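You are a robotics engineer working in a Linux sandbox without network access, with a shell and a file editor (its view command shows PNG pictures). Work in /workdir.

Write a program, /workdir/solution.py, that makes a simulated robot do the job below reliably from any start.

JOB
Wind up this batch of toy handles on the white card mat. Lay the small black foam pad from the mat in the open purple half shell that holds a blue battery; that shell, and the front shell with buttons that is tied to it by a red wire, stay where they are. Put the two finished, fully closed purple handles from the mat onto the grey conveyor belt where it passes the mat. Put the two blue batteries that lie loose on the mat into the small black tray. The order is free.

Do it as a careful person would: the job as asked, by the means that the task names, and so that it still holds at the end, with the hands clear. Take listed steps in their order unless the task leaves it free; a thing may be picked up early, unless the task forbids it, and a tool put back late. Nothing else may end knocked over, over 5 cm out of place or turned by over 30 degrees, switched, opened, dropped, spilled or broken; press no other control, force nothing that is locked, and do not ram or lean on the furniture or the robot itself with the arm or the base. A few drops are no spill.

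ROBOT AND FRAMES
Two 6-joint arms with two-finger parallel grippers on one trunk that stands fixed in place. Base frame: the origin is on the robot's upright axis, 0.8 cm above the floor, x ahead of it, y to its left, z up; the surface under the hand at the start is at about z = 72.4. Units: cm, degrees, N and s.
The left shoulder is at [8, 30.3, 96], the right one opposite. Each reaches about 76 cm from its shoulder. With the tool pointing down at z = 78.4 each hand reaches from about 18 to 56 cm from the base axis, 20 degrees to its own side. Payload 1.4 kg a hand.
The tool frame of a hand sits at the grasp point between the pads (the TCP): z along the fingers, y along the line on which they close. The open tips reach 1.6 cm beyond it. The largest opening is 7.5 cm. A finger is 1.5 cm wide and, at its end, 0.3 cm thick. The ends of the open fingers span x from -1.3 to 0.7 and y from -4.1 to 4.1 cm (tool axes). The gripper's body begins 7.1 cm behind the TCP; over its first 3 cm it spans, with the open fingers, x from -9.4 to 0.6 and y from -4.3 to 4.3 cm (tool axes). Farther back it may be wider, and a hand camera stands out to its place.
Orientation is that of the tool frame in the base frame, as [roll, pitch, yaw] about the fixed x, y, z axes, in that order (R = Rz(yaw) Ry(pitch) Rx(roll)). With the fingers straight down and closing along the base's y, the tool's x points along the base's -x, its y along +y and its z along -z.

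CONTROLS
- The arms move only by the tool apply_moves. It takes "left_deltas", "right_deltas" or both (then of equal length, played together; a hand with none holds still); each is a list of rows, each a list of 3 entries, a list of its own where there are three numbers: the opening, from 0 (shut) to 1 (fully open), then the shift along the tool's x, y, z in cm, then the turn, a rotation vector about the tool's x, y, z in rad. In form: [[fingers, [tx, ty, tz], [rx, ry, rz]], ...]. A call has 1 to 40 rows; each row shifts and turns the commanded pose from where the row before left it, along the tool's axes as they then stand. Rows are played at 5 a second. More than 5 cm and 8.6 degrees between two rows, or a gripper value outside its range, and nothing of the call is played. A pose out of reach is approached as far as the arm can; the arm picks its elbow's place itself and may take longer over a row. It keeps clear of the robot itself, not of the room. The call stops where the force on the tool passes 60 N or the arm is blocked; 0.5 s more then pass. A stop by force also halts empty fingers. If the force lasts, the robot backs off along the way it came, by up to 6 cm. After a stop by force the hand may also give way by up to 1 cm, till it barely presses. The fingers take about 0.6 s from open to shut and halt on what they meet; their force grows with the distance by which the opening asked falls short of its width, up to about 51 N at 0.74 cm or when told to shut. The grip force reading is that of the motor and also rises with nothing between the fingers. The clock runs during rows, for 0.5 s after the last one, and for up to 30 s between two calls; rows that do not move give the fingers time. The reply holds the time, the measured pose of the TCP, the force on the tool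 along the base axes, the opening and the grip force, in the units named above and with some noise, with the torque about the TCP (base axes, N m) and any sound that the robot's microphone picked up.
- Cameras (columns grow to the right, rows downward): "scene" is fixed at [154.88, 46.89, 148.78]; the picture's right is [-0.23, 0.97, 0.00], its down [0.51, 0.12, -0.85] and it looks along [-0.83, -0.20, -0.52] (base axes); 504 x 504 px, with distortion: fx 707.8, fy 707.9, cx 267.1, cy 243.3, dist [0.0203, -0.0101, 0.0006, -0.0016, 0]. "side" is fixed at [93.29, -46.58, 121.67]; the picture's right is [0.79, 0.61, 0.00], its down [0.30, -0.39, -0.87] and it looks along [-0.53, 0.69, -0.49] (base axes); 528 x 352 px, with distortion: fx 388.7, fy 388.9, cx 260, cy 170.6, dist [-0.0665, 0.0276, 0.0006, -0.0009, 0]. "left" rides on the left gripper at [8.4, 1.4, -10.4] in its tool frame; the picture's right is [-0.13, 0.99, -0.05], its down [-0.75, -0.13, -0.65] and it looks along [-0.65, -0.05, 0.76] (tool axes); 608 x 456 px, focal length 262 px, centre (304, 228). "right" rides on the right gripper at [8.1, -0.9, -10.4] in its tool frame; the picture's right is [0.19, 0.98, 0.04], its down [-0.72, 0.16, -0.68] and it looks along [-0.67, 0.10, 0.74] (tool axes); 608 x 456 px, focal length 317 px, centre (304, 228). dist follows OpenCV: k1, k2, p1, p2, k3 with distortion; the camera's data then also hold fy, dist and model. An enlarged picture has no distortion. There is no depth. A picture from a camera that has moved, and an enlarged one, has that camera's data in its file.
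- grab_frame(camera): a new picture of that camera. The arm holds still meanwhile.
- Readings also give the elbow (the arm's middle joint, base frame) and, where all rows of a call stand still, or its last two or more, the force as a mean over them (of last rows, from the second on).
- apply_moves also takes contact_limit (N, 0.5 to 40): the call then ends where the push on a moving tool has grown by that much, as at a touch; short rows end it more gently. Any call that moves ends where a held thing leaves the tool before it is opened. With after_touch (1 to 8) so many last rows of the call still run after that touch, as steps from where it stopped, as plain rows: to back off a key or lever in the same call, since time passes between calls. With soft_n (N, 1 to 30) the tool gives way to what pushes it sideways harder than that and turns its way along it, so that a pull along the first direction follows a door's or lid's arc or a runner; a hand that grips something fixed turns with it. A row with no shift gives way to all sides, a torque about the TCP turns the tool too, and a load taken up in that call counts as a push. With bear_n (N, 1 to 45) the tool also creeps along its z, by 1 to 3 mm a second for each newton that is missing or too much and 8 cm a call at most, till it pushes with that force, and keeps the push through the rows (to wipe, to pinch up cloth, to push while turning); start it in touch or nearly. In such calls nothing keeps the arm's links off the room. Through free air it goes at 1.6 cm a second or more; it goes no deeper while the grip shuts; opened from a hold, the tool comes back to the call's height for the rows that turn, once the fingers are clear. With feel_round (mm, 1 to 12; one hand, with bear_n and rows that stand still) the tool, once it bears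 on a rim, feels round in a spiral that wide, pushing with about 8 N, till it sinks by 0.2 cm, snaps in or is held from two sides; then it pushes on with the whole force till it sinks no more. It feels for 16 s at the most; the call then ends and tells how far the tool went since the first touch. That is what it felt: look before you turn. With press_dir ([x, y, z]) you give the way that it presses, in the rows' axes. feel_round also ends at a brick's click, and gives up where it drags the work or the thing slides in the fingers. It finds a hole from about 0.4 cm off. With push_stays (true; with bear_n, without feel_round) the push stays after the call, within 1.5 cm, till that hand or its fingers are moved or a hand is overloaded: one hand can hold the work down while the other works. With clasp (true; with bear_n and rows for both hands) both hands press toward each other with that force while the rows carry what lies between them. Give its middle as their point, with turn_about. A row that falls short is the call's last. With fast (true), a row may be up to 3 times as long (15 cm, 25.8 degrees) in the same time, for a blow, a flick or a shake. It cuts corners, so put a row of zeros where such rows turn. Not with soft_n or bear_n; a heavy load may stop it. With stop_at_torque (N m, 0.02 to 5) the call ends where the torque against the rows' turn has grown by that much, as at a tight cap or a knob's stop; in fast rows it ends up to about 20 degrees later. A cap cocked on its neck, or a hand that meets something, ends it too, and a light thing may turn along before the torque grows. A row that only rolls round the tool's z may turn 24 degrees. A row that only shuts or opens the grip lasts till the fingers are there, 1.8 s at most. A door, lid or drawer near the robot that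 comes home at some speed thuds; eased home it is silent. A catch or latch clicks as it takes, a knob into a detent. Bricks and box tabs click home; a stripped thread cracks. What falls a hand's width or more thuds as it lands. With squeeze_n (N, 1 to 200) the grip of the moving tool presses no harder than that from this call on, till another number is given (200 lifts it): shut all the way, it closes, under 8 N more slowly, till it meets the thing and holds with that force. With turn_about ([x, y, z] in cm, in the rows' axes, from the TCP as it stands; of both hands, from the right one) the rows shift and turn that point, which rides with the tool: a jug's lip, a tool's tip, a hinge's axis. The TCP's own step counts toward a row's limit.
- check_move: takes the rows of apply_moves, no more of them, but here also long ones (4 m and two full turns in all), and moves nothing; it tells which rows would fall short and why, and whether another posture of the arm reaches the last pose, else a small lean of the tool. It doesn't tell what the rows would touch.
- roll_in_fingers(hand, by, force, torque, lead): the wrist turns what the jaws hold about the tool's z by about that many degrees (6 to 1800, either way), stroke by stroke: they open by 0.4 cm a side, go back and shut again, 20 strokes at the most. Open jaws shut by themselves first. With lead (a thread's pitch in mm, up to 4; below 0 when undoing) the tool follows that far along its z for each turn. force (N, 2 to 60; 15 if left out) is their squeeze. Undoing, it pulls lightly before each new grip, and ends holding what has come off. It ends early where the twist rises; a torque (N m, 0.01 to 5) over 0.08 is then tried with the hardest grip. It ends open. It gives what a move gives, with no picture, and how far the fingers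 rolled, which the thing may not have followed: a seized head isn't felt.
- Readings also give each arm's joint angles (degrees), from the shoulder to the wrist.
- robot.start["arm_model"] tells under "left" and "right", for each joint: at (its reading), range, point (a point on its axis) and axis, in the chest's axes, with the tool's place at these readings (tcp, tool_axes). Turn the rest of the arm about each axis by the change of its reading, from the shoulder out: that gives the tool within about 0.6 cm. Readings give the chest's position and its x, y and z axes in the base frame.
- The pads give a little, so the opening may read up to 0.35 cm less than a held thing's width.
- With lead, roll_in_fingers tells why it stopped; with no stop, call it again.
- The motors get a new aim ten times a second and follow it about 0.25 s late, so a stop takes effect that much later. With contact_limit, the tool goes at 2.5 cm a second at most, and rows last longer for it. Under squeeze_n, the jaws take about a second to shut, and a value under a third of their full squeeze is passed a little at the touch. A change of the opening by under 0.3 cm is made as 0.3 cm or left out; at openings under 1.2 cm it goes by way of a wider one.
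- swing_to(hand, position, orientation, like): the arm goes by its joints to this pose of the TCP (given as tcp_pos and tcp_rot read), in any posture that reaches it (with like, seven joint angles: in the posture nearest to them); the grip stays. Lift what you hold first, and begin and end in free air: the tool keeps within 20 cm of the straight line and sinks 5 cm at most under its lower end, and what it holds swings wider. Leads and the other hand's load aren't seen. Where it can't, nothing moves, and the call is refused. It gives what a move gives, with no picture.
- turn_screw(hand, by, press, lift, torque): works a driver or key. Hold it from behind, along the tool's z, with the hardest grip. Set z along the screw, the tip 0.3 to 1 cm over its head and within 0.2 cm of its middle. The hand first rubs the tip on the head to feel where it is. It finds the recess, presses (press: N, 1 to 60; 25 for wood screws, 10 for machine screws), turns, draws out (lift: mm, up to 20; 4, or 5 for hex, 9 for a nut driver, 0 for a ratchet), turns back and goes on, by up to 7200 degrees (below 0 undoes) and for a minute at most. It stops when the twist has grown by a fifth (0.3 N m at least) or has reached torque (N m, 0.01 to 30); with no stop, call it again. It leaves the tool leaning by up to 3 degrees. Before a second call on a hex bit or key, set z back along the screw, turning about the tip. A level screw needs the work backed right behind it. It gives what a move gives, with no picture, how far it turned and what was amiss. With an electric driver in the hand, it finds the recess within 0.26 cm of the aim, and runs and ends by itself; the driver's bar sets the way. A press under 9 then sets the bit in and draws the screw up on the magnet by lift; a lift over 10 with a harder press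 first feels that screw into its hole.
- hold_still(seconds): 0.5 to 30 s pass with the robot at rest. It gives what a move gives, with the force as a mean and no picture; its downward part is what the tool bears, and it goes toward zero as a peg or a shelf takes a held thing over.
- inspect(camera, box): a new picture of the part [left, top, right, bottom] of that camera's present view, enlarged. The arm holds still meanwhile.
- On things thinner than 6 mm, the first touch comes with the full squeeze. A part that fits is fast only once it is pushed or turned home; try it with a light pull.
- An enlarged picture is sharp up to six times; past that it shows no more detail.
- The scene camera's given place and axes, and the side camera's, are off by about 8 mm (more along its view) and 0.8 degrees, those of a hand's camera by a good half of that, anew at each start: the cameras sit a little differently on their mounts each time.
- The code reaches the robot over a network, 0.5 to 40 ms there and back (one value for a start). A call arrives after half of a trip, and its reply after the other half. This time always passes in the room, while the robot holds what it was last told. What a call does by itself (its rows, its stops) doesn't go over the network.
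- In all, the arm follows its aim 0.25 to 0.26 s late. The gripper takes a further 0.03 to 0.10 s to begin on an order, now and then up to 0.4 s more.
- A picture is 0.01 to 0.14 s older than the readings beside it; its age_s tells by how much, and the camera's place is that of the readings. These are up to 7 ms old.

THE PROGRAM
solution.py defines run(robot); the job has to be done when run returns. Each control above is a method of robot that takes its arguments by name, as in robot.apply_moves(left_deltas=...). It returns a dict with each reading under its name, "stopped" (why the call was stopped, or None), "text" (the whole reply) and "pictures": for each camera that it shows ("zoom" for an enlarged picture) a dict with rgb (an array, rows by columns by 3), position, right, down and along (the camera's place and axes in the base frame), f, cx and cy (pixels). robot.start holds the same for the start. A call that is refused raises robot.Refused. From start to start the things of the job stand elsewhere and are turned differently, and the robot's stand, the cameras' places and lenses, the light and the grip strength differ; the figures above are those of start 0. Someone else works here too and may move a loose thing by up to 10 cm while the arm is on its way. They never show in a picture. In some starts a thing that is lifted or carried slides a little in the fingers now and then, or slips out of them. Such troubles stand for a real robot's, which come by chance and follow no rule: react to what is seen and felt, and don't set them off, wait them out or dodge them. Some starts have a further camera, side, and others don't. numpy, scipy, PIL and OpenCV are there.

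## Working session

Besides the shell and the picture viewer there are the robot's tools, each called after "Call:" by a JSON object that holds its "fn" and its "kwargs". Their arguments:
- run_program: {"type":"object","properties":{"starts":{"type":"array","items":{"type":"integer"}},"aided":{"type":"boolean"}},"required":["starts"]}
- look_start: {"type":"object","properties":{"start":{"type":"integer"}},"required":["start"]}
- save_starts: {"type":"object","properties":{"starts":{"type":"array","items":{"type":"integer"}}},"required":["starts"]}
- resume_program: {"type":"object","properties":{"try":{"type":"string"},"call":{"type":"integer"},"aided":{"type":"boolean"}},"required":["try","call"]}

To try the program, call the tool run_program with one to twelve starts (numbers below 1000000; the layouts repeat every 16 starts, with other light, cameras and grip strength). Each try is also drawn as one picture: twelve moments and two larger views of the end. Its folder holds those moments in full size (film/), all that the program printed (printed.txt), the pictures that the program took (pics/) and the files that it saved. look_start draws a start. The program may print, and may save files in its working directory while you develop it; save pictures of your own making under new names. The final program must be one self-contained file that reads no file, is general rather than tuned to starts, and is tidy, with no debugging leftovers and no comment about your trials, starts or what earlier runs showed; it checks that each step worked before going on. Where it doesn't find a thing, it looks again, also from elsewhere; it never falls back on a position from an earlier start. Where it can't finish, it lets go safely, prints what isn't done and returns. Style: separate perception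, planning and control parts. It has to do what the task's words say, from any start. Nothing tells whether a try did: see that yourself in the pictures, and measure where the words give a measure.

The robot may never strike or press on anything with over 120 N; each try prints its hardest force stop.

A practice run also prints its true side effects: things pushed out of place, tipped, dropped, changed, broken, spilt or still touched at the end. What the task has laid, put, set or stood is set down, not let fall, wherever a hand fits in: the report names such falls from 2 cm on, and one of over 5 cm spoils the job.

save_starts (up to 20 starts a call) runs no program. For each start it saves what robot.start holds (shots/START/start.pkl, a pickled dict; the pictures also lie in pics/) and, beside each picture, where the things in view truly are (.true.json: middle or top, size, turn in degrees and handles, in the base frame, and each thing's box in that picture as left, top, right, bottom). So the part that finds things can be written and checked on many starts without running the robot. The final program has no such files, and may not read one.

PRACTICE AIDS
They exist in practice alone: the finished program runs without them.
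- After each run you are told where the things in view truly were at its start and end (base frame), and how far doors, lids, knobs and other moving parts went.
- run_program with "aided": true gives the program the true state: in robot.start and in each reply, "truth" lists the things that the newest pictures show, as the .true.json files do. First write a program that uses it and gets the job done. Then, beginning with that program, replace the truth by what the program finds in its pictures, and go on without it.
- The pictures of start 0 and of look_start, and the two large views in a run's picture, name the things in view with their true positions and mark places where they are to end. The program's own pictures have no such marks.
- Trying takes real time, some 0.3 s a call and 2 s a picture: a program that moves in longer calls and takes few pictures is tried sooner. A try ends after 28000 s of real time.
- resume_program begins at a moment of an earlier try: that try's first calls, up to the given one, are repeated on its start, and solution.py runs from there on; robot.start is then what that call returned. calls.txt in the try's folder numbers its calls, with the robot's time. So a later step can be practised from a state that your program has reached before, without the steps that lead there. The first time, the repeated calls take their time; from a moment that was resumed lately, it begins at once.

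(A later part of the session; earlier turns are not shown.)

```bash
cd /workdir && cat src/e_plan.py
```

```text
# ======================================================================================
# Planning
# ======================================================================================

CLUTTER_HEIGHT = 6.2    # allowed for whatever stands beside the mat
TRAVEL_HEIGHT = 8.5     # of the lowest part of an empty hand on its way
HOVER_HEIGHT = 5.0      # of the fingertips over a thing, before and after a grip
YIELD = 0.45            # how far a battery in the tray may be rolled aside by the next one
JOINT_MARGIN = 2.5 * DEG
OUT_OF_QUESTION = 1e3   # a cost


@dataclass
class Handling:
    """How a kind of thing is gripped."""
    axis: float         # height of the gripped axis, as a share of the thing's
    waist: float        # width at the grip, as a share of the thing's
    floor: float        # least height of the fingertips over the bench
    depths: tuple       # least and best reach of the fingertips beyond the axis
    leans: tuple        # greatest lean of the tool round the thing's axis and along it (degrees)
    roll: int           # how far the thing may be rolled on its way, for the sake of reach
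    releases: tuple     # how far each finger opens to let go, and once it has risen a little
    room: float         # clearance that is comfortable
    lift: float         # least height at which it is carried
    squeeze: float
    shut: float = 0.0   # the opening that the fingers don't pass


HANDLING = {
    BATTERY: Handling(0.5, 1.0, 0.15, (0.15, 0.55), (16, 32), 0, (0.25, 0.25), 1.0, 2.5, 18),
    HANDLE: Handling(0.44, 0.9, 0.2, (0.25, 1.0), (28, 32), 28, (1.1, 1.6), 2.2, 2.5, 35),
    PAD: Handling(0.5, 0.96, 0.3, (-0.05, 0.25), (8, 32), 0, (0.11, 0.7), 1.0, 4.0, 2, 0.3),
}


def hand_points(opening):
    """Points on the fingers, the gripper's body, its camera and the wrist, in the tool frame."""
    parts = [([-9.4, -4.5, 0.7], [-5.5, 0, 5.5], [-7.1]), ([7.5, 10.8], [-2.6, 2.6], [-9.8, -13]),
             ([-12.0], [-3.0, 3.0], [-13.0, -20.0])]
    return np.vstack([finger_corners(opening).reshape(-1, 3)]
                     + [np.stack(combinations(*part), -1) for part in parts])


def footprint(thing):
    """Points on the area that a thing covers, in its own frame."""
    along, across = combinations(np.linspace(-0.5, 0.5, 9), [-0.5, 0.0, 0.5])
    return np.stack([along * thing.length, across * thing.width, 0 * along], -1)


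def gap_to(box, points):
    return np.maximum(box.distance(points), points[..., 2] - box.centre[2] - box.height)


def clearance(layout, points, holder=None):
    """How far sets of points stay from all that is on the bench; they may enter the holder."""
    mat, height = layout.mat, points[..., 2] - layout.mat.centre[2]
    free = [Box(mat.at(-2.0), mat.yaw, mat.length + 3, mat.width + 24)]
    free += [place.grown(3.0) for place in layout.vacated]
    if layout.belt is not None:
        free.append(replace(layout.belt, centre=layout.belt.at(-10), length=layout.belt.length + 20))
    for tray in layout.all(TRAY):
        free += [replace(tray.grown(1.5), centre=tray.centre + step * unit(mat.centre - tray.centre))
                 for step in (0, 4, 8)]
    gaps = [np.max([height - CLUTTER_HEIGHT] + [-area.distance(points) for area in free], axis=0)]
    gaps += [gap_to(thing, points) + YIELD * (thing.kind is BATTERY and is_done(layout, thing))
             for thing in layout.without(holder).things]
    if holder is not None and holder.kind is TRAY:
        gaps.append(np.maximum(0.25 * height - 0.65 - holder.distance(points), height - holder.height))
    return np.min(gaps, axis=0).min(-1)


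def hurdles(layout, thing, goals):
    """The height of what lies on a thing's straight way to each of its goals."""
    outline = footprint(thing)
    swept = np.linspace(transform(thing.pose, outline), transform(goals, outline), 12)
    return np.max([np.zeros(len(goals))] + [other.height * (other.distance(swept) < 1.0).any((0, 2))
                                            for other in layout.things], axis=0)


def shortfall(value, least, enough):
    """A cost that grows from 0 at enough to 1 at the least, and rules out anything less."""
    share = np.maximum(enough - value, 0) / (enough - least)
    return share ** 2 + OUT_OF_QUESTION * (share > 1)


def is_done(layout, thing):
    """Whether a thing lies where the job wants it."""
    goal = layout.belt if thing.kind is HANDLE else holder_for(layout, thing.kind)
    if goal is None:
        return False
    ends = thing.at(np.array([-0.5, 0.5]) * thing.length)
    along, across = [goal.length / 2, goal.width / 2] - np.abs(goal.local(ends)[:, :2]).max(0)
    return along > (-4.0 if thing.kind is HANDLE else 0.55) and across > 0.35 * thing.width


def holder_for(layout, kind):
    return layout.one({BATTERY: TRAY, PAD: OPEN_SHELL}.get(kind))


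def goals_for(layout, thing):
    """Poses in which a thing may be set down, and a cost for each."""
    holder = holder_for(layout, thing.kind)
    if thing.kind is HANDLE:
        holder = layout.belt
        along, inside, yaw, half = combinations(
            np.arange(-0.4, 0.3, 0.04) * holder.length, [1.6, 2.4, 3.4, 5.0, 8.0, 10.5],
            np.array([-40, -15, 0, 15, 40]) * DEG, [0, np.pi])
        reach = (np.abs(np.sin(yaw)) * thing.length + np.cos(yaw) * thing.width) / 2
        places, yaw = holder.at(along, holder.width / 2 - inside - reach, -0.1), yaw + half
        costs = (3 * shortfall(inside, 1.0, 5.0)
                 + 2 * shortfall((holder.length - thing.length) / 2 - abs(along), -2.0, 3.0))
    elif thing.kind is BATTERY:
        along, across, yaw, half = combinations(np.linspace(-0.22, 0.22, 11), np.linspace(-0.16, 0.16, 5),
                                                np.arange(-36, 37, 12) * DEG, [0, np.pi])
        places, yaw = holder.at(along * holder.length, across * holder.width, 0.1), yaw + half
        costs = 0 * yaw
    else:
        yaw, costs = np.array([0, np.pi]), np.zeros(2)
        places = holder.at(np.full(2, -0.285 * holder.length), 0, PAD_SEAT * holder.height + 0.1)
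    keep = costs < OUT_OF_QUESTION
    return make_pose(turn((holder.yaw + yaw[keep, None]) * UP), places[keep]), costs[keep]


@dataclass
class Span:
    """How the fingers stand round a thing before they shut."""
    yaw: float          # 0: at its sides; a quarter turn: at its ends
    waist: float        # the width that they shut on
    gap: float          # on each side of that
    offset: float       # how far the hand keeps to one side, to pass something close by
    cost: float

    @property
    def opening(self):
        return min(self.waist + 2 * self.gap, MAX_OPENING)

    def release(self, kind, stage=0):
        return min(self.waist + 2 * HANDLING[kind].releases[stage], MAX_OPENING)


def spans_for(thing):
    spans = [Span(0.0, HANDLING[thing.kind].waist * thing.width, gap, offset, cost)
             for gap, offset, cost in ((0.85, 0, 0), (0.5, 0, 1.2), (0.6, -0.35, 2.4), (0.6, 0.35, 2.4))]
    return spans + [Span(np.pi / 2, thing.length, 0.8, 0, 2.0)] * (thing.kind is BATTERY)


def grips_for(thing, span):
    """Ways to grip a thing, in its frame: the tool's poses as it takes it and as it lets go,
    the ways back out from these, and their costs."""
    rule = HANDLING[thing.kind]
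    lean, roll, pitch, half = combinations(
        np.arange(-rule.leans[0], rule.leans[0] + 1, 4), np.arange(0, rule.roll + 1, 7),
        np.arange(-rule.leans[1], rule.leans[1] + 1, 8), [0, np.pi])
    leans = np.stack([lean, lean + np.sign(lean) * roll])[..., None] * DEG
    upright = turn((span.yaw + half[:, None]) * UP) @ turn((np.pi + leans) * [1, 0, 0])
    axes = upright @ turn(pitch[:, None] * [0, DEG, 0])
    hand = hand_points(span.opening)
    axis, sink = rule.axis * thing.height, -axes[..., 2, 2]
    heights = axis + axes[0, :, 2] @ (hand - TIP_REACH * UP).T
    depth = np.minimum((heights.min(1) - rule.floor) / sink[0], rule.depths[1])
    grips = make_pose(axes, axis * UP + axes[..., 2] * (depth - TIP_REACH)[:, None])
    grips[0, :, 1, 3] += span.offset
    fall = np.maximum(-transform(grips[1], hand_points(span.waist))[..., 2].min(1), 0)
    body = transform(grips, hand[hand[:, 2] < -4.0])[..., 2].min((0, 2))
    costs = (span.cost + (lean / rule.leans[0]) ** 2 + (pitch / rule.leans[1]) ** 2 + roll / 12
             + 4 * fall + shortfall(depth, *rule.depths) + shortfall(body, 1.2, 3.0))
    keep = (costs < OUT_OF_QUESTION) & ((roll == 0) | (abs(lean) >= 12))
    return grips[:, keep], (upright[..., 2] / upright[..., 2:, 2])[:, keep], costs[keep]


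@dataclass
class Stop:
    """One end of a transfer: the thing as it lies there, and in its frame the tool's pose
    and its way out."""
    thing: Thing
    grip: np.ndarray
    way_out: np.ndarray

    def tool(self, out=0.0):
        """The tool's pose, drawn back by a height."""
        return self.thing.pose @ shifted(self.grip, out * self.way_out)


@dataclass
class Transfer:
    """One way to move a thing."""
    side: str
    take: Stop
    leave: Stop
    span: Span
    cost: float
    path: np.ndarray = None

    def room_needed(self):
        """Points on the hand and the thing as it is let go."""
        thing = self.leave.thing
        return np.vstack([transform(self.leave.tool(), hand_points(self.span.release(thing.kind))),
                          transform(thing.pose, footprint(thing))])


class Planner:
    """Chooses grips, places and paths.  Its poses are true ones, in the bench's frame."""

    def __init__(self, eyes):
        self.eyes = eyes
        self.failed_grips = []

    def repeats(self, poses):
        """How often a grip like each of these has failed."""
        return sum((np.linalg.norm((poses - failed)[:, :3], axis=1) < [0.25, 0.25, 0.25, 2.0]).all(1)
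                   for failed in self.failed_grips)

    def joints(self, side, poses):
        """The joint readings at true poses, and their margin to the limits."""
        return self.eyes[side].kinematics.inverse(poses, self.eyes[side].offsets)

    def options(self, layout, thing, sides):
        """Ways to move a thing, the cheapest first."""
        rule, holder, rest = HANDLING[thing.kind], holder_for(layout, thing.kind), layout.without(thing)
        source = holder if holder is not None and holder.distance(thing.centre) < 0 else None
        goals, goal_costs = goals_for(layout, thing)
        room = clearance(rest, transform(goals, footprint(thing)), holder)
        goals, goal_costs, room = goals[room > 0], goal_costs[room > 0], room[room > 0]
        goal_costs = goal_costs + 0.12 * hurdles(rest, thing, goals) ** 2
        results = [thing.put(goal) for goal in goals]
        options = []
        for side, span in product(sides, spans_for(thing)):
            grips, ways_out, costs = grips_for(thing, span)
            stages = np.stack([grips, shifted(grips, HOVER_HEIGHT * ways_out)], axis=1)
            joints, margin = self.joints(side, thing.pose @ stages[0])
            gaps = clearance(rest, transform(thing.pose @ stages[0], hand_points(span.opening)), source)
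            costs = (costs + shortfall(margin.min(0), JOINT_MARGIN, 8 * DEG)
                     + 5 * shortfall(gaps.min(0), -0.2, rule.room)
                     + 2 * self.repeats(thing.pose @ grips[0]))
            good = np.flatnonzero(costs < OUT_OF_QUESTION)
            if not len(good) or not len(goals):
                continue
            ends, margin = self.joints(side, goals[:, None, None] @ stages[1][:, good])
            totals = (costs[good] + goal_costs[:, None] + shortfall(margin.min(1), JOINT_MARGIN, 8 * DEG)
                      + 0.2 * np.abs(ends[:, 0, :, 5] - joints[0, good, 5]))
            goal, rank = combinations(np.arange(len(goals)), [k for k in (0, 1, 3, 8, 20) if k < len(good)])
            column = np.argsort(totals, axis=1)[goal, rank]
            hands = transform(goals[goal] @ grips[1, good[column]], hand_points(span.release(thing.kind)))
            gaps = np.minimum(clearance(rest, hands, holder), room[goal])
            totals = totals[goal, column] + 4 * shortfall(gaps, 0.0, rule.room)
            options += [Transfer(side, Stop(thing, grips[0, k], ways_out[0, k]),
                                 Stop(results[g], grips[1, k], ways_out[1, k]), span, total)
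                        for g, k, total in zip(goal, good[column], totals) if total < OUT_OF_QUESTION]
        return sorted(options, key=lambda option: option.cost)

    def transfer(self, layout, thing, follower, sides):
        """The best way to move a thing that leaves room for the next one of its kind."""
        options = self.options(layout, thing, sides)
        later = best_per_goal(self.options(layout.without(thing), follower, sides)) if follower else []
        if later:
            points = np.array([option.room_needed() for option in later])
            points = points[:, points[..., 2].min(0) < layout.mat.centre[2] + thing.height + 1]
            costs = np.array([option.cost for option in later])
            options = best_per_goal(options)[:300]
            for option in options:
                gaps = gap_to(option.leave.thing, points).min(1) + YIELD * (thing.kind is BATTERY)
                option.cost += (costs + 4 * shortfall(gaps, 0.0, HANDLING[thing.kind].room)).min()
        best = None
        for option in sorted(options, key=lambda option: option.cost)[:40]:
            if best is not None and option.cost > best.cost:
                break
            option.path, cost = self.carry(layout, option)
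            option.cost += cost
            if option.path is not None and (best is None or option.cost < best.cost):
                best = option
        return best

    def carry(self, layout, transfer):
        """A low path that takes the gripped thing, level, from over its place to over its goal,
        rather round other things than over them, and its cost."""
        side, take, leave, thing = transfer.side, transfer.take, transfer.leave, transfer.take.thing
        change = np.diff(self.joints(side, np.array([take.tool(), leave.tool()]))[0], axis=0)[0]
        swing = change[0] - change[5]
        swing += wrapped(leave.thing.yaw - thing.yaw - swing)
        share, way = np.linspace(0, 1, 31)[:, None], (leave.thing.centre - thing.centre) * [1, 1, 0]
        places = make_pose(turn((thing.yaw + share * swing) * UP), thing.centre + share * way)
        level = places @ between(take.grip, leave.grip, share)
        aside = np.sin(np.pi * share) * np.cross(UP, way)
        points = np.vstack([hand_points(transfer.span.waist),
                            transform(np.linalg.inv(take.grip), footprint(thing))])

        def is_clear(path):
            return clearance(layout.without(thing), transform(path[1:], points)).min() > 1.0

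        for cost, rise, bow in sorted((0.6 * rise + 2 * abs(bow), rise, bow)
                                      for rise in np.arange(0, 6, 0.5) for bow in np.arange(-4, 5) / 12):
            path = shifted(level, (HANDLING[thing.kind].lift + rise) * UP + bow * aside)
            if is_clear(path):
                path = self.reachable(side, path)
                if self.joints(side, path)[1].min() > 0.5 * JOINT_MARGIN and is_clear(path):
                    return path, cost
        return None, OUT_OF_QUESTION

    def reachable(self, side, poses):
        """The poses, drawn towards the arm's base as far as is needed to reach them."""
        inward = unit((self.eyes[side].kinematics.base - poses[:, :3, 3]) * [1, 1, 0])
        drawn = shifted(poses, np.arange(0, 8, 0.25)[:, None, None] * inward)
        margin = np.minimum(self.joints(side, drawn)[1], 0.8 * JOINT_MARGIN)
        return drawn[margin.argmax(0), np.arange(len(poses))]

    def travel(self, side, start, end, floor):
        """A path for the empty hand: up, across by the joints with all of it above a floor, down."""
        def raised(poses):
            lowest = transform(poses, hand_points(MAX_OPENING))[..., 2].min(-1)
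            return self.reachable(side, shifted(poses, np.maximum(floor - lowest, 0)[:, None] * UP))

        kinematics = self.eyes[side].kinematics
        first, last = kinematics.inverse(raised(np.array([start, end])))[0]
        across = [kinematics.forward(joints) for joints in np.linspace(first, last, 24)]
        return [*raised(np.array(across)), end]

    def look(self, side, target, height, roll):
        """A pose from which the hand's camera sees a place, or None if that is too far off."""
        offset = target - self.eyes[side].kinematics.base
        azimuth = np.arctan2(offset[1], offset[0])
        upright = turn((azimuth + np.pi - roll) * UP) @ turn([np.pi, 0, 0])
        strain = np.linspace(0, 1, 41)[:, None]
        poses = make_pose(turn(-35 * DEG * strain * heading(azimuth + np.pi / 2)) @ upright,
                          target + height * UP - 18 * strain * heading(azimuth))
        return next(iter(poses[self.joints(side, poses)[1] > 2 * JOINT_MARGIN]), None)


def best_per_goal(options):
    return list({option.leave.thing: option for option in reversed(options)}.values())
```

```bash
cd /workdir && ./mk.sh && tail -2 solution.py && cat src/a_geom.py src/b_view.py
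```

```text
    except Exception: print(traceback.format_exc()[-900:])
    DBG('cpu', round(time.process_time() - t))
"""Wind up a batch of toy handles: pad into the open shell, handles onto the belt,
loose batteries into the black tray.

Parts: geometry, perception, planning, control, job.  Lengths are in cm and angles
in radians; a pose is a 4 x 4 matrix in the base frame.
"""
from contextlib import suppress
from dataclasses import dataclass, replace
from itertools import product

import cv2
import numpy as np
from scipy import ndimage
from scipy.optimize import least_squares, minimize
from scipy.spatial.transform import Rotation

DEG = np.pi / 180
UP = np.array([0.0, 0.0, 1.0])
TIP_REACH = 1.6         # how far the fingertips reach beyond the TCP
MAX_OPENING = 7.5
MAT_SHAPE = 1.53        # length of the mat over its width
MAT_WIDTH = 32.2        # the width of mat with which the shapes of the things go


# ======================================================================================
# Geometry
# ======================================================================================

def make_pose(axes, place):
    axes, place = np.asarray(axes, float), np.asarray(place, float)
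    pose = np.zeros(np.broadcast_shapes(axes.shape[:-2], place.shape[:-1]) + (4, 4))
    pose[..., :3, :3], pose[..., :3, 3], pose[..., 3, 3] = axes, place, 1.0
    return pose


def turn(vector):
    vector = np.asarray(vector, float)
    return Rotation.from_rotvec(vector.reshape(-1, 3)).as_matrix().reshape(vector.shape + (3,))


def turn_vector(matrix):
    return Rotation.from_matrix(matrix).as_rotvec()


def shifted(pose, shift):
    return make_pose(pose[..., :3, :3], pose[..., :3, 3] + shift)


def nudged(pose, change):
    """The pose shifted by change[:3] and turned about its own origin by change[3:]."""
    return make_pose(turn(change[3:]) @ pose[:3, :3], pose[:3, 3] + change[:3])


def difference(start, end):
    """The change that nudges one pose into another."""
    return np.r_[(end - start)[:3, 3], turn_vector(end[:3, :3] @ start[:3, :3].T)]


def between(start, end, shares):
    """Poses at a column of shares of the straight way from one pose to another."""
    changes = shares * difference(start, end)
    return make_pose(turn(changes[:, 3:]) @ start[:3, :3], start[:3, 3] + changes[:, :3])


def transform(pose, points):
    return points @ np.swapaxes(pose[..., :3, :3], -1, -2) + pose[..., None, :3, 3]


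def heading(yaw):
    return np.stack([np.cos(yaw), np.sin(yaw), np.zeros_like(yaw, float)], -1)


def wrapped(angle, period=2 * np.pi):
    return (angle + period / 2) % period - period / 2


def unit(vector):
    return vector / np.linalg.norm(vector, axis=-1, keepdims=True)


def dot(a, b):
    return np.sum(a * b, axis=-1)


def combinations(*values):
    """Every combination of the given values, as one flat array for each of them."""
    return [grid.ravel() for grid in np.meshgrid(*values, indexing="ij")]


class Kinematics:
    """Closed-form model of an arm.  Its joints: azimuth, shoulder, elbow, wrist pitch,
    wrist swing and roll, the last two counted from the middle of their ranges."""

    def __init__(self, model, chest):
        point, axis = np.array(model["point"]) + chest, np.array(model["axis"])
        at, span = np.radians(model["at"]), np.radians(model["range"])
        outward = np.cross(axis[1], UP)
        upper, fore = point[3] - point[1], point[4] - point[3]
        link = point[5] - point[4]
        link -= axis[5] * (link @ axis[5])
        self.base = np.array([point[0][0], point[0][1], point[1][2]])
        self.shoulder = (point[1] - point[0]) @ outward
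        self.upper, self.fore, self.link = (np.linalg.norm(v) for v in (upper, fore, link))
        self.crook = np.arctan2(fore @ outward, fore[2]) - at[1] - at[3]
        self.tool = np.array(model["tool_axes"]) @ (model["tcp"] + chest - point[4] - link)
        swing, roll = np.ptp(span[5:], axis=1) / 2
        self.limits = np.array([np.sort(span[0] * axis[0][2]), span[1], span[3], span[4],
                                [-swing, swing], [-roll, roll]])

    def chain(self, joints):
        """The places of shoulder, elbow, pitch joint and wrist, and the tool's pose."""
        azimuth, shoulder, elbow, pitch, swing, roll = joints
        outward, sideways = heading(azimuth), heading(azimuth + np.pi / 2)
        points = [self.base + self.shoulder * outward]
        for length, angle in ((self.upper, shoulder), (self.fore, shoulder + elbow + self.crook),
                              (self.link, shoulder + elbow + pitch)):
            along = np.sin(angle) * outward + np.cos(angle) * UP
            points.append(points[-1] + length * along)
        inward = np.cos(angle) * outward - np.sin(angle) * UP
        across = np.cos(swing) * sideways - np.sin(swing) * along
        axes = np.column_stack([np.cos(roll) * inward + np.sin(roll) * across,
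                                np.cos(roll) * across - np.sin(roll) * inward,
                                np.cos(swing) * along + np.sin(swing) * sideways])
        return np.array(points), make_pose(axes, points[-1] + axes @ self.tool)

    def forward(self, joints):
        return self.chain(joints)[1]

    def inverse(self, poses, offsets=np.zeros(6)):
        """Joints for the poses, less the offsets, and their least margin to a limit
        (below 0: out of reach)."""
        x, z = poses[..., :3, 0], poses[..., :3, 2]
        wrist = poses[..., :3, 3] - poses[..., :3, :3] @ self.tool - self.base
        azimuth = np.arctan2(wrist[..., 1], wrist[..., 0])
        outward, sideways = heading(azimuth), heading(azimuth + np.pi / 2)
        swing = np.arcsin(np.clip(dot(z, sideways), -1, 1))
        slope = np.arctan2(dot(z, outward), z[..., 2]) % (2 * np.pi)
        inward = np.cos(slope)[..., None] * outward - np.sin(slope)[..., None] * UP
        roll = np.arctan2(dot(x, np.cross(z, inward)), dot(x, inward))
        out = dot(wrist, outward) - self.shoulder - self.link * np.sin(slope)
        rise = wrist[..., 2] - self.link * np.cos(slope)
        stretch = ((out ** 2 + rise ** 2 - self.upper ** 2 - self.fore ** 2)
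                   / (2 * self.upper * self.fore))
        bend = np.arccos(np.clip(stretch, -1, 1))
        shoulder = np.arctan2(out, rise) - np.arctan2(self.fore * np.sin(bend),
                                                      self.upper + self.fore * np.cos(bend))
        elbow = bend - self.crook
        joints = np.stack([azimuth, shoulder, elbow, slope - shoulder - elbow, swing, roll], -1)
        joints -= offsets
        margin = np.minimum(joints - self.limits[:, 0], self.limits[:, 1] - joints).min(-1)
        return joints, np.minimum(margin, (bend - offsets[2] - 14 * DEG) / 2)


@dataclass(eq=False)
class Box:
    """An area of the bench or a box that stands on it.  Its length lies along yaw."""
    centre: np.ndarray
    yaw: float
    length: float
    width: float
    height: float = 0.0

    @property
    def axes(self):
        cos, sin = np.cos(self.yaw), np.sin(self.yaw)
        return np.array([[cos, -sin, 0], [sin, cos, 0], [0, 0, 1]])

    @property
    def pose(self):
        return make_pose(self.axes, self.centre)

    def at(self, along=0.0, across=0.0, up=0.0):
        local = np.stack(np.broadcast_arrays(along, across, up), -1)
        return local @ self.axes.T + self.centre

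    def local(self, points):
        return (points - self.centre) @ self.axes

    def distance(self, points):
        """Level distance of points from the outline, below 0 inside it."""
        beyond = np.abs(self.local(points)[..., :2]) - [self.length / 2, self.width / 2]
        return np.linalg.norm(np.maximum(beyond, 0), axis=-1) + np.minimum(beyond.max(-1), 0)

    def corners(self):
        along, across, up = combinations([-0.5, 0.5], [-0.5, 0.5], [0.0, 1.0])
        return self.at(along * self.length, across * self.width, up * self.height)

    def grown(self, margin):
        return replace(self, length=self.length + 2 * margin, width=self.width + 2 * margin)

    def put(self, pose):
        return replace(self, centre=pose[:3, 3], yaw=np.arctan2(pose[1, 0], pose[0, 0]))

    def lifted_to(self, z):
        return replace(self, centre=np.array([*self.centre[:2], z]))


# Sections of a finger from its tip back: tool z, least x, greatest x, thickness.
FINGER = np.array([[1.6, -0.4, 0.4, 0.27], [0.8, -1.0, 0.55, 0.38], [0.0, -1.6, 0.7, 0.48],
                   [-1.0, -2.3, 0.7, 0.66], [-2.5, -3.3, 0.7, 1.2], [-4.5, -5.5, 0.7, 2.0],
                   [-6.0, -9.4, 0.7, 2.6], [-7.1, -9.4, 0.7, 2.6]])


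def finger_corners(opening):
    """Corners of both fingers in the tool frame, by finger, section and corner
    (inner back, inner front, outer front, outer back)."""
    z, back, front, thickness = FINGER.T
    inner, outer = np.full_like(z, opening / 2), opening / 2 + thickness
    corners = np.array([[back, inner, z], [front, inner, z], [front, outer, z], [back, outer, z]])
    return np.stack([corners, corners * [[1], [-1], [1]]]).transpose(0, 3, 1, 2)


# ======================================================================================
# Perception: pictures and shapes in them
# ======================================================================================

class Raster:
    """A level area of the bench as a grid of pixels, seen from above."""

    def __init__(self, area, scale):
        self.area, self.scale = area, scale
        self.size = (int(area.length * scale), int(area.width * scale))
        corner = area.at(*(-(np.array(self.size) - 1) / (2 * scale)))
        self.matrix = np.column_stack([area.pose[:3, :2] / scale, corner])

    def points(self, pixels=None):
        if pixels is None:
            pixels = np.stack(np.meshgrid(*map(np.arange, self.size)), -1)
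        return pixels @ self.matrix[:, :2].T + self.matrix[:, 2]

    def pixels(self, points):
        return self.area.local(points)[..., :2] * self.scale + (np.array(self.size) - 1) / 2

    def cast(self, camera, points):
        """The pixels that points above the raster cover, as seen from a camera's place."""
        rays = points - camera
        return self.pixels(camera + rays * (self.area.centre[2] - camera[2]) / np.minimum(rays[..., 2:], -0.1))

    def sample(self, image, points):
        return sample(image, self.pixels(points))


@dataclass
class View:
    """A picture with its camera's pose (axes: right, down, along) and its usable pixels."""
    rgb: np.ndarray
    pose: np.ndarray
    lens: np.ndarray
    usable: np.ndarray

    @classmethod
    def of(cls, picture):
        axes = np.column_stack([picture["right"], picture["down"], picture["along"]])
        lens = np.array([[picture["f"], 0, picture["cx"] - 0.5],
                         [0, picture["f"], picture["cy"] - 0.5], [0, 0, 1]])
        return cls(picture["rgb"].astype(np.float32),
                   make_pose(turn(turn_vector(axes)), picture["position"]), lens,
                   np.ones(picture["rgb"].shape[:2], np.float32))

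    @property
    def size(self):
        return np.array(self.rgb.shape[1::-1])

    def project(self, points):
        seen = (points - self.pose[:3, 3]) @ self.pose[:3, :3] @ self.lens.T
        return seen[..., :2] / np.maximum(seen[..., 2:], 0.5)

    def rays(self, points):
        """Unit directions towards points, in the camera's axes."""
        return unit((points - self.pose[:3, 3]) @ self.pose[:3, :3])

    def flat(self, raster):
        """The picture laid onto a raster, and where on the raster it is usable."""
        matrix = raster.matrix - np.outer(self.pose[:3, 3], [0, 0, 1])
        warp = self.lens @ self.pose[:3, :3].T @ matrix
        shrink = self.lens[0, 0] / np.linalg.norm(raster.area.centre - self.pose[:3, 3]) / raster.scale
        rgb = blurred(self.rgb, 0.4 * shrink) if shrink > 1.2 else self.rgb
        rgb, usable = (cv2.warpPerspective(image, warp, raster.size,
                                           flags=cv2.INTER_LINEAR | cv2.WARP_INVERSE_MAP)
                       for image in (rgb, self.usable))
        ahead = (raster.points() - self.pose[:3, 3]) @ self.pose[:3, 2] > 0
        return rgb, (usable > 0.99) & ahead


def blurred(image, sigma):
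    return cv2.GaussianBlur(np.asarray(image, np.float32), (0, 0), sigma)


def disc(radius):
    return cv2.getStructuringElement(cv2.MORPH_ELLIPSE, (2 * round(radius) + 1,) * 2)


def spread(mask, radius):
    """The mask grown by a radius in pixels, or shrunk by a negative one."""
    return (cv2.dilate if radius > 0 else cv2.erode)(mask.astype(np.uint8), disc(abs(radius))) > 0


def sample(image, pixels):
    pixels = np.asarray(pixels, np.float32)
    table = pixels.reshape(-1, pixels.shape[-2] if pixels.ndim > 1 else 1, 2)
    values = cv2.remap(np.asarray(image, np.float32), table, None, cv2.INTER_LINEAR)
    return values.reshape(pixels.shape[:-1] + image.shape[2:])


def fill_hull(image, pixels, value):
    hull = cv2.convexHull(np.round(np.clip(pixels, -2e4, 2e4)).astype(np.int32))
    cv2.fillConvexPoly(image, hull, value)


def on_plane(pose, rays, z):
    """Where a camera's rays meet the level plane at height z."""
    directions = rays @ pose[:3, :3].T
    return pose[:3, 3] + directions * ((z - pose[2, 3]) / directions[..., 2:])


def tiling(pixels, size):
    """Overlapping boxes, a quarter of a picture wide, that cover the pixels."""
    tile = size // 4
    first = np.clip(pixels.min(0), 0, size - tile)
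    last = np.clip(pixels.max(0) - tile, first, size - tile)
    counts = np.ceil((last - first) / (tile - 6)).astype(int) + 1
    corners = np.stack(combinations(*map(np.linspace, first, last, counts)), -1).astype(int)
    return [[*corner, *corner + tile] for corner in corners
            if ((pixels > corner) & (pixels < corner + tile)).all(1).any()]


def stitched(tiles):
    """Overlapping enlargements of one camera as one view, with their exposures evened out."""
    lens = tiles[0].lens.copy()
    centres = np.array([tile.lens[:2, 2] for tile in tiles])
    lens[:2, 2] = centres.max(0)
    size = tuple((np.ptp(centres, axis=0) + tiles[0].size).astype(int))
    parts = [[cv2.warpAffine(image, (lens @ np.linalg.inv(tile.lens))[:2], size)
              for image in (tile.rgb, tile.usable)] for tile in tiles]
    equations, sides = [0.01 * np.eye(len(parts))], [np.zeros(len(parts))]
    for i, (first, first_seen) in enumerate(parts):
        for j, (second, second_seen) in enumerate(parts[:i]):
            shared = first_seen * second_seen > 0.99
            if shared.sum() > 50:
                equations.append(np.eye(len(parts))[[i]] - np.eye(len(parts))[[j]])
                sides.append([np.log((second[shared].mean() + 1) / (first[shared].mean() + 1))])
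    gains = np.exp(np.linalg.lstsq(np.vstack(equations), np.concatenate(sides), rcond=None)[0])
    total, weights = 0.0, 0.0
    for gain, (rgb, seen) in zip(gains, parts):
        weight = np.minimum(cv2.distanceTransform(np.uint8(seen > 0.99), cv2.DIST_L2, 3), 80)
        total, weights = total + float(gain) * rgb * weight[..., None], weights + weight
    return View(total / np.maximum(weights, 1e-6)[..., None], tiles[0].pose, lens,
                np.float32(weights > 0))


class Colours:
    """The colour classes of a picture, by ratios that don't change with its exposure."""

    def __init__(self, rgb, seen, white=(1.0, 1.0, 1.0)):
        red, green, blue = np.moveaxis(blurred(rgb, 0.7) / np.float32(white) + 6, -1, 0)
        self.seen = seen
        self.grey = (red + green + blue) / 3
        self.cool, self.bluish = np.log(green / red), np.log(blue / green)
        self.greenish = (self.cool - self.bluish) / 2
        self.blue = seen & (self.bluish > 0.22) & (self.cool > 0.33)
        self.purple = seen & (self.bluish > 0.3) & (self.cool > -0.35) & ~self.blue
        self.yellow = seen & (self.bluish < -0.3) & (self.cool > -0.25) & (self.cool < 0.1)


def box_sums(raster, evidence, yaw, sizes):
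    """For boxes of one yaw and several sizes: the evidence in them (cm2), at every place."""
    side = int(np.hypot(*raster.size))
    turned = Raster(Box(raster.area.centre, yaw, side / raster.scale, side / raster.scale),
                    raster.scale)
    corner, right, down = raster.pixels(turned.points(np.array([[0, 0], [1, 0], [0, 1]])))
    warp = np.column_stack([right - corner, down - corner, corner])
    image = cv2.warpAffine(np.float32(evidence), warp, turned.size,
                           flags=cv2.INTER_LINEAR | cv2.WARP_INVERSE_MAP) / raster.scale ** 2
    for size in sizes:
        kernel = [2 * round(extent * raster.scale / 2 - 0.5) + 1 for extent in size]
        sums = cv2.boxFilter(image, -1, kernel, normalize=False, borderType=cv2.BORDER_CONSTANT)
        yield cv2.warpAffine(sums, warp, raster.size)


def best_box(raster, evidence, sizes, yaws, layers=((0.0, 1.0),), allowed=None):
    """The box that gathers the most evidence, and how much.  Each of the layers is a
    margin round the box with the weight that the evidence within that margin gets."""
    best, most = None, -np.inf
    for yaw in yaws:
        sums = box_sums(raster, evidence, yaw, [(length + 2 * margin, width + 2 * margin)
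                                                for length, width in sizes for margin, _ in layers])
        for size in sizes:
            score = sum(weight * next(sums) for _, weight in layers)
            _, top, _, place = cv2.minMaxLoc(score, None if allowed is None else np.uint8(allowed))
            if top > most:
                best, most = Box(raster.points(np.array(place)), yaw, *size), top
    return best, most


def climbed(score, steps, precision):
    """The peak of a score near zero, sought in first steps of the given sizes."""
    simplex = np.vstack([np.zeros(len(steps)), np.diag(steps)])
    return minimize(lambda x: -score(x), simplex[0], method="Nelder-Mead",
                    options={"initial_simplex": simplex, "xatol": precision, "fatol": np.inf}).x


def find_mat(view, z):
    """The card mat as it would lie at height z, its length pointing to the robot's left,
    and the colour of its white.  It is the white sheet on which the purple things lie."""
    raster = Raster(Box(np.array([45.0, 0.0, z]), 0.0, 150, 240), 2)
    colours = Colours(*view.flat(raster))
    bright = colours.grey > 0.75 * np.percentile(colours.grey[colours.seen], 97)
    crowded = blurred(colours.purple, 16) * blurred(bright, 16) ** 2
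    if crowded.max() < 1e-3:
        return None
    middle = raster.points(np.array(cv2.minMaxLoc(crowded)[3]))

    raster = Raster(Box(middle, 0.0, 100, 100), 2)
    rgb, seen = view.flat(raster)
    grey, distance = rgb.mean(-1), np.linalg.norm(raster.points() - middle, axis=-1)
    near = seen & (distance < 10)
    white = np.median(rgb[near & (grey >= np.percentile(grey[near], 60))], axis=0)
    purple = spread(Colours(rgb, seen, white / white.mean()).purple, 2)
    evidence = np.clip((grey / white.mean() - 0.7) / 0.2, -1.5, 1) * (seen & ~purple)

    def outline(width, yaws):
        box, score = best_box(raster, evidence, [(MAT_SHAPE * width, width)], yaws,
                              ((0.0, 2.0), (1.0, -1.0), (-1.0, -1.0)), distance < 20)
        return score / width, box

    mat = max((outline(width, np.arange(0, 180, 3) * DEG) for width in np.arange(26.5, 43)),
              key=lambda fit: fit[0])[1]
    mat = max((outline(width, mat.yaw + np.arange(-3, 3.1, 0.5) * DEG)
               for width in mat.width + np.arange(-2, 3)), key=lambda fit: fit[0])[1]
    if mat.pose[:2, 1] @ mat.centre[:2] > 0:
        mat.yaw += np.pi
    return mat, white / white.mean()
```

```bash
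cd /workdir && cat src/c_calib.py
```

```text
# ======================================================================================
# Perception: where the cameras and hands truly are
# ======================================================================================

def gripper_mask(view, mount, opening):
    """The pixels of a hand camera's view that its own gripper covers."""
    own = replace(view, pose=mount)
    mask = np.zeros(view.usable.shape, np.uint8)
    for finger in finger_corners(opening):
        for k in range(len(finger) - 1):
            fill_hull(mask, own.project(finger[k:k + 2].reshape(-1, 3)), 1)
    body = np.stack(combinations([-9.4, 0.7], [-5.5, 5.5], [-6.0, -16.0]), -1)
    fill_hull(mask, own.project(body), 1)
    return spread(mask, 0.012 * view.lens[0, 0])


def arm_mask(view, kinematics, joints):
    """The pixels of the scene camera's view that an arm covers."""
    points, tool = kinematics.chain(joints)
    points = np.vstack([points, transform(tool, np.array([[5.0, 0, -12], [-5.0, 0, -12], [-2.0, 0, -3]]))])
    mask = np.zeros(view.usable.shape, np.uint8)
    for point in np.linspace(points[:-1], points[1:], 12).reshape(-1, 3):
        radius = 6.0 * view.lens[0, 0] / np.linalg.norm(point - view.pose[:3, 3])
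        cv2.circle(mask, np.clip(view.project(point), -2e4, 2e4).astype(int).tolist(), int(radius), 1, -1)
    return mask > 0


def mount_shift(views, mount, opening):
    """How far a hand camera sits from its given place, by the outline of the dark
    fingers against the backgrounds of several views."""
    own = replace(views[0], pose=mount)
    lightest = blurred(np.max([view.rgb.max(-1) for view in views], axis=0), 0.7)
    corners = finger_corners(opening)
    outline = np.concatenate([corners[:, 3::-1, 0], corners[:, :1, 1], corners[:, :5, 2]], axis=1)
    steps = (np.arange(5)[:, None] + 0.5) / 5

    def contrast(shifts, gap):
        pixels = own.project(outline - shifts[:, None, None])[..., None, :]
        edges = np.diff(pixels, axis=2)
        outward = gap * unit(edges)[..., ::-1] * np.array([[1, -1], [-1, 1]])[:, None, None]
        outside, inside = (sample(lightest, (pixels[:, :, :-1] + steps * edges + side * outward)
                                  .reshape(len(shifts), -1, 2)) for side in (1, -1))
        return np.tanh((outside - inside) / 100).mean(1)

    sideways = np.arange(-1.3, 1.31, 0.08)
    shifts = np.stack(combinations(sideways, sideways, np.arange(-2.1, 2.2, 0.3)), -1)
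    shifts = shifts @ mount[:3, :3].T
    first = shifts[contrast(shifts, 2.0).argmax()]
    return first + climbed(lambda x: contrast((first + x)[None], 0.7)[0], [0.06] * 3, 0.003)


def detail(rgb, seen, scale):
    """The fine print of a flat picture, free of its lighting."""
    grey = np.log(rgb.mean(-1) + 25) * seen
    fine, coarse = (blurred(grey, sigma * scale) / np.maximum(blurred(seen, sigma * scale), 1e-3)
                    for sigma in (0.07, 0.4))
    return np.float32(np.tanh((fine - coarse) / 0.15) * seen)


class MatPrint:
    """The print of the mat as the scene camera sees it: the landmark for the hand cameras."""

    PATCH = 11

    def __init__(self, closeup, mat, white):
        self.raster = Raster(mat.grown(4), 10)
        self.white = white
        self.image, flat = self.prepared(*closeup.flat(self.raster))
        self.flat = flat & (mat.distance(self.raster.points()) < 1.0)
        corners = cv2.goodFeaturesToTrack(self.image, 700, 0.003, 8, blockSize=9,
                                          mask=np.uint8(spread(self.flat, -self.PATCH)))
        self.corners = corners.reshape(-1, 2).astype(int)

    def prepared(self, rgb, seen):
        colours = Colours(rgb, seen, self.white)
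        raised = spread(spread(colours.purple | colours.blue, -4), 7)
        return detail(rgb, seen & ~raised, self.raster.scale), seen & ~raised

    def rough_pairs(self, view):
        """Points of the mat and the view's rays to them, however wrong the view's pose is."""
        wide = Raster(self.raster.area.grown(12), self.raster.scale)
        sift = cv2.SIFT_create(3000)
        found = [sift.detectAndCompute(np.uint8(127 + 127 * image), np.uint8(spread(flat, -4)))
                 for image, flat in ((self.image, self.flat), self.prepared(*view.flat(wide)))]
        (marks, known), (spots, seen) = found
        if min(len(marks), len(spots)) < 10:
            return np.zeros((0, 3)), np.zeros((0, 3))
        pairs = [best for best, second in cv2.BFMatcher().knnMatch(seen, known, k=2)
                 if best.distance < 0.85 * second.distance
                 and abs(wrapped(spots[best.queryIdx].angle - marks[best.trainIdx].angle, 360)) < 30]
        here = np.reshape([marks[pair.trainIdx].pt for pair in pairs], (-1, 2))
        there = np.reshape([spots[pair.queryIdx].pt for pair in pairs], (-1, 2))
        return self.consistent(self.raster.points(here), wide.points(there), view, 0.3)

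    def fine_pairs(self, view, reach):
        """The same, exactly, for a view whose pose puts the print within reach (cm)."""
        image, flat = self.prepared(*view.flat(self.raster))
        reach, half = int(reach * self.raster.scale), self.PATCH
        padded, flat = np.pad(image, reach + half), spread(flat, -half)
        steep = unit(view.pose[:3, 3] - self.raster.points(self.corners))[:, 2] > 0.35
        here, there = [], []
        for col, row in self.corners[steep & flat[self.corners[:, 1], self.corners[:, 0]]]:
            patch = self.image[row - half:row + half + 1, col - half:col + half + 1]
            window = padded[row:row + 2 * (reach + half) + 1, col:col + 2 * (reach + half) + 1]
            likeness = cv2.matchTemplate(window, patch, cv2.TM_CCOEFF_NORMED)
            _, top, _, (x, y) = cv2.minMaxLoc(likeness)
            if top > 0.6 and 0 < x < 2 * reach and 0 < y < 2 * reach:
                before, after = likeness[[y, y - 1], [x - 1, x]], likeness[[y, y + 1], [x + 1, x]]
                between = (after - before) / (2 * (2 * top - before - after) + 1e-6)
                here.append((col, row))
                there.append(between + (col + x - reach, row + y - reach))
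        here, there = (self.raster.points(np.reshape(p, (-1, 2))) for p in (here, there))
        return self.consistent(here, there, view, 0.07 + 0.005 * reach)

    @staticmethod
    def consistent(points, apparent, view, tolerance):
        keep = np.zeros(len(points), bool)
        if len(points) >= 8:
            warp, inliers = cv2.findHomography(apparent[:, :2], points[:, :2], cv2.RANSAC,
                                               tolerance, maxIters=20000)
            if warp is not None:
                keep = inliers.ravel() > 0
        return points[keep], view.rays(apparent[keep])


class Eye:
    """A hand camera: its mount on the tool and the steady errors of the arm that bears it."""

    def __init__(self, kinematics, given_mount):
        self.kinematics, self.given_mount, self.mount = kinematics, given_mount, given_mount
        self.offsets, self.twist = np.zeros(6), np.zeros(3)

    @property
    def true_mount(self):
        return make_pose(turn(self.twist), np.zeros(3)) @ self.mount

    def pose(self, joints):
        return self.kinematics.forward(joints + self.offsets) @ self.true_mount


class Sighting:
    """A hand camera's view with its joint readings, and its rays to marks of the mat's print."""

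    def __init__(self, eye, view, opening):
        self.eye, self.view, self.opening = eye, view, opening
        self.joints = eye.kinematics.inverse(view.pose @ np.linalg.inv(eye.given_mount))[0]
        self.reset()

    def reset(self):
        self.scene_rays = self.rays = np.zeros((0, 3))
        self.view.pose = self.eye.pose(self.joints)
        self.view.usable = np.float32(~gripper_mask(self.view, self.eye.mount, self.opening))

    @property
    def tool(self):
        return self.view.pose @ np.linalg.inv(self.eye.true_mount)

    def misses(self, pose, points, rays):
        """By how many standard errors the rays of a camera at that pose miss the points."""
        return (replace(self.view, pose=pose).rays(points) - rays) / 0.002


class Bench:
    """The common frame of all cameras: the mat, as the scene camera sees it."""

    SLACK = np.repeat([0.2, 0.4 * DEG], 3)      # of a hand camera on a calibrated arm
    DOUBT = np.repeat([8.0, 4.0 * DEG], 3)      # the same before the calibration

    def __init__(self, overview, closeup, mat, white):
        self.given_pose, self.overview, self.closeup = overview.pose, overview, closeup
        self.mat, self.white = mat, white
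        self.print = MatPrint(closeup, mat, white)

    @property
    def z(self):
        return self.mat.centre[2]

    def locate(self, sighting, rough=False):
        """Correct a sighting's pose by the print in it.  Tells whether that worked."""
        doubt = self.DOUBT if rough else self.SLACK
        if rough:
            self.aim(sighting, *self.print.rough_pairs(sighting.view), doubt, 8.0)
        self.aim(sighting, *self.print.fine_pairs(sighting.view, 2.0), doubt, 3.0)
        self.aim(sighting, *self.print.fine_pairs(sighting.view, 0.4), doubt, 2.0)
        return len(sighting.rays) > 0

    def aim(self, sighting, points, rays, doubt, tolerance):
        if len(points) < 10:
            return
        expected = sighting.eye.pose(sighting.joints)
        change = least_squares(
            lambda x: np.r_[x, sighting.misses(nudged(expected, doubt * x), points, rays).ravel()],
            np.zeros(6), loss="soft_l1", f_scale=tolerance, max_nfev=60).x
        pose = nudged(expected, doubt * change)
        good = np.linalg.norm(sighting.misses(pose, points, rays), axis=1) < tolerance
        if good.sum() >= 10 and np.linalg.norm(change) < 7:
            sighting.view.pose = pose
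            sighting.scene_rays, sighting.rays = self.overview.rays(points[good]), rays[good]

    def adjust(self, sightings):
        """Fit the scene camera's pose, the bench's height and the arms' errors together."""
        sightings = [sighting for sighting in sightings if len(sighting.rays)]
        eyes = list(dict.fromkeys(sighting.eye for sighting in sightings))
        ends = np.cumsum([3, 3, 1, 9 * len(eyes)])

        def adopt(x):
            shift, twist, rise, errors, slacks = np.split(x, ends)
            for eye, error in zip(eyes, errors.reshape(-1, 9)):
                eye.offsets, eye.twist = 1.5 * DEG * error[:6], 0.6 * DEG * error[6:]
            change = np.r_[self.given_pose[:3, :3] @ (shift * [0.8, 0.8, 2.0]), 0.8 * DEG * twist]
            return (nudged(self.given_pose, change), self.z + 10 * rise[0],
                    self.SLACK * slacks.reshape(-1, 6))

        def residuals(x):
            pose, z, slacks = adopt(x)
            return np.concatenate([x] + [
                sighting.misses(nudged(sighting.eye.pose(sighting.joints), slack),
                                on_plane(pose, sighting.scene_rays, z), sighting.rays).ravel()
                for sighting, slack in zip(sightings, slacks)])

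        pose, z, _ = adopt(least_squares(residuals, np.zeros(ends[-1] + 6 * len(sightings)),
                                         method="lm", xtol=1e-4, ftol=1e-5).x)
        left, right = on_plane(pose, self.overview.rays(self.mat.at(np.array([10.0, -10.0]))), z)
        along = (left - right) / 20
        self.mat = Box((left + right) / 2, np.arctan2(along[1], along[0]),
                       *np.linalg.norm(along) * np.array([self.mat.length, self.mat.width]))
        self.overview.pose = self.closeup.pose = pose
        self.print = MatPrint(self.closeup, self.mat, self.white)

    def calibrate(self, sightings):
        """Settle the frame, the camera mounts and the arms' errors from a round of views."""
        for eye in {sighting.eye for sighting in sightings}:
            views = [sighting.view for sighting in sightings if sighting.eye is eye]
            eye.mount = shifted(eye.given_mount, mount_shift(views, eye.given_mount, MAX_OPENING))
        for stage in range(3):
            if stage:
                self.adjust(sightings)
            for sighting in sightings:
                sighting.reset()
                self.locate(sighting, rough=not stage)
```

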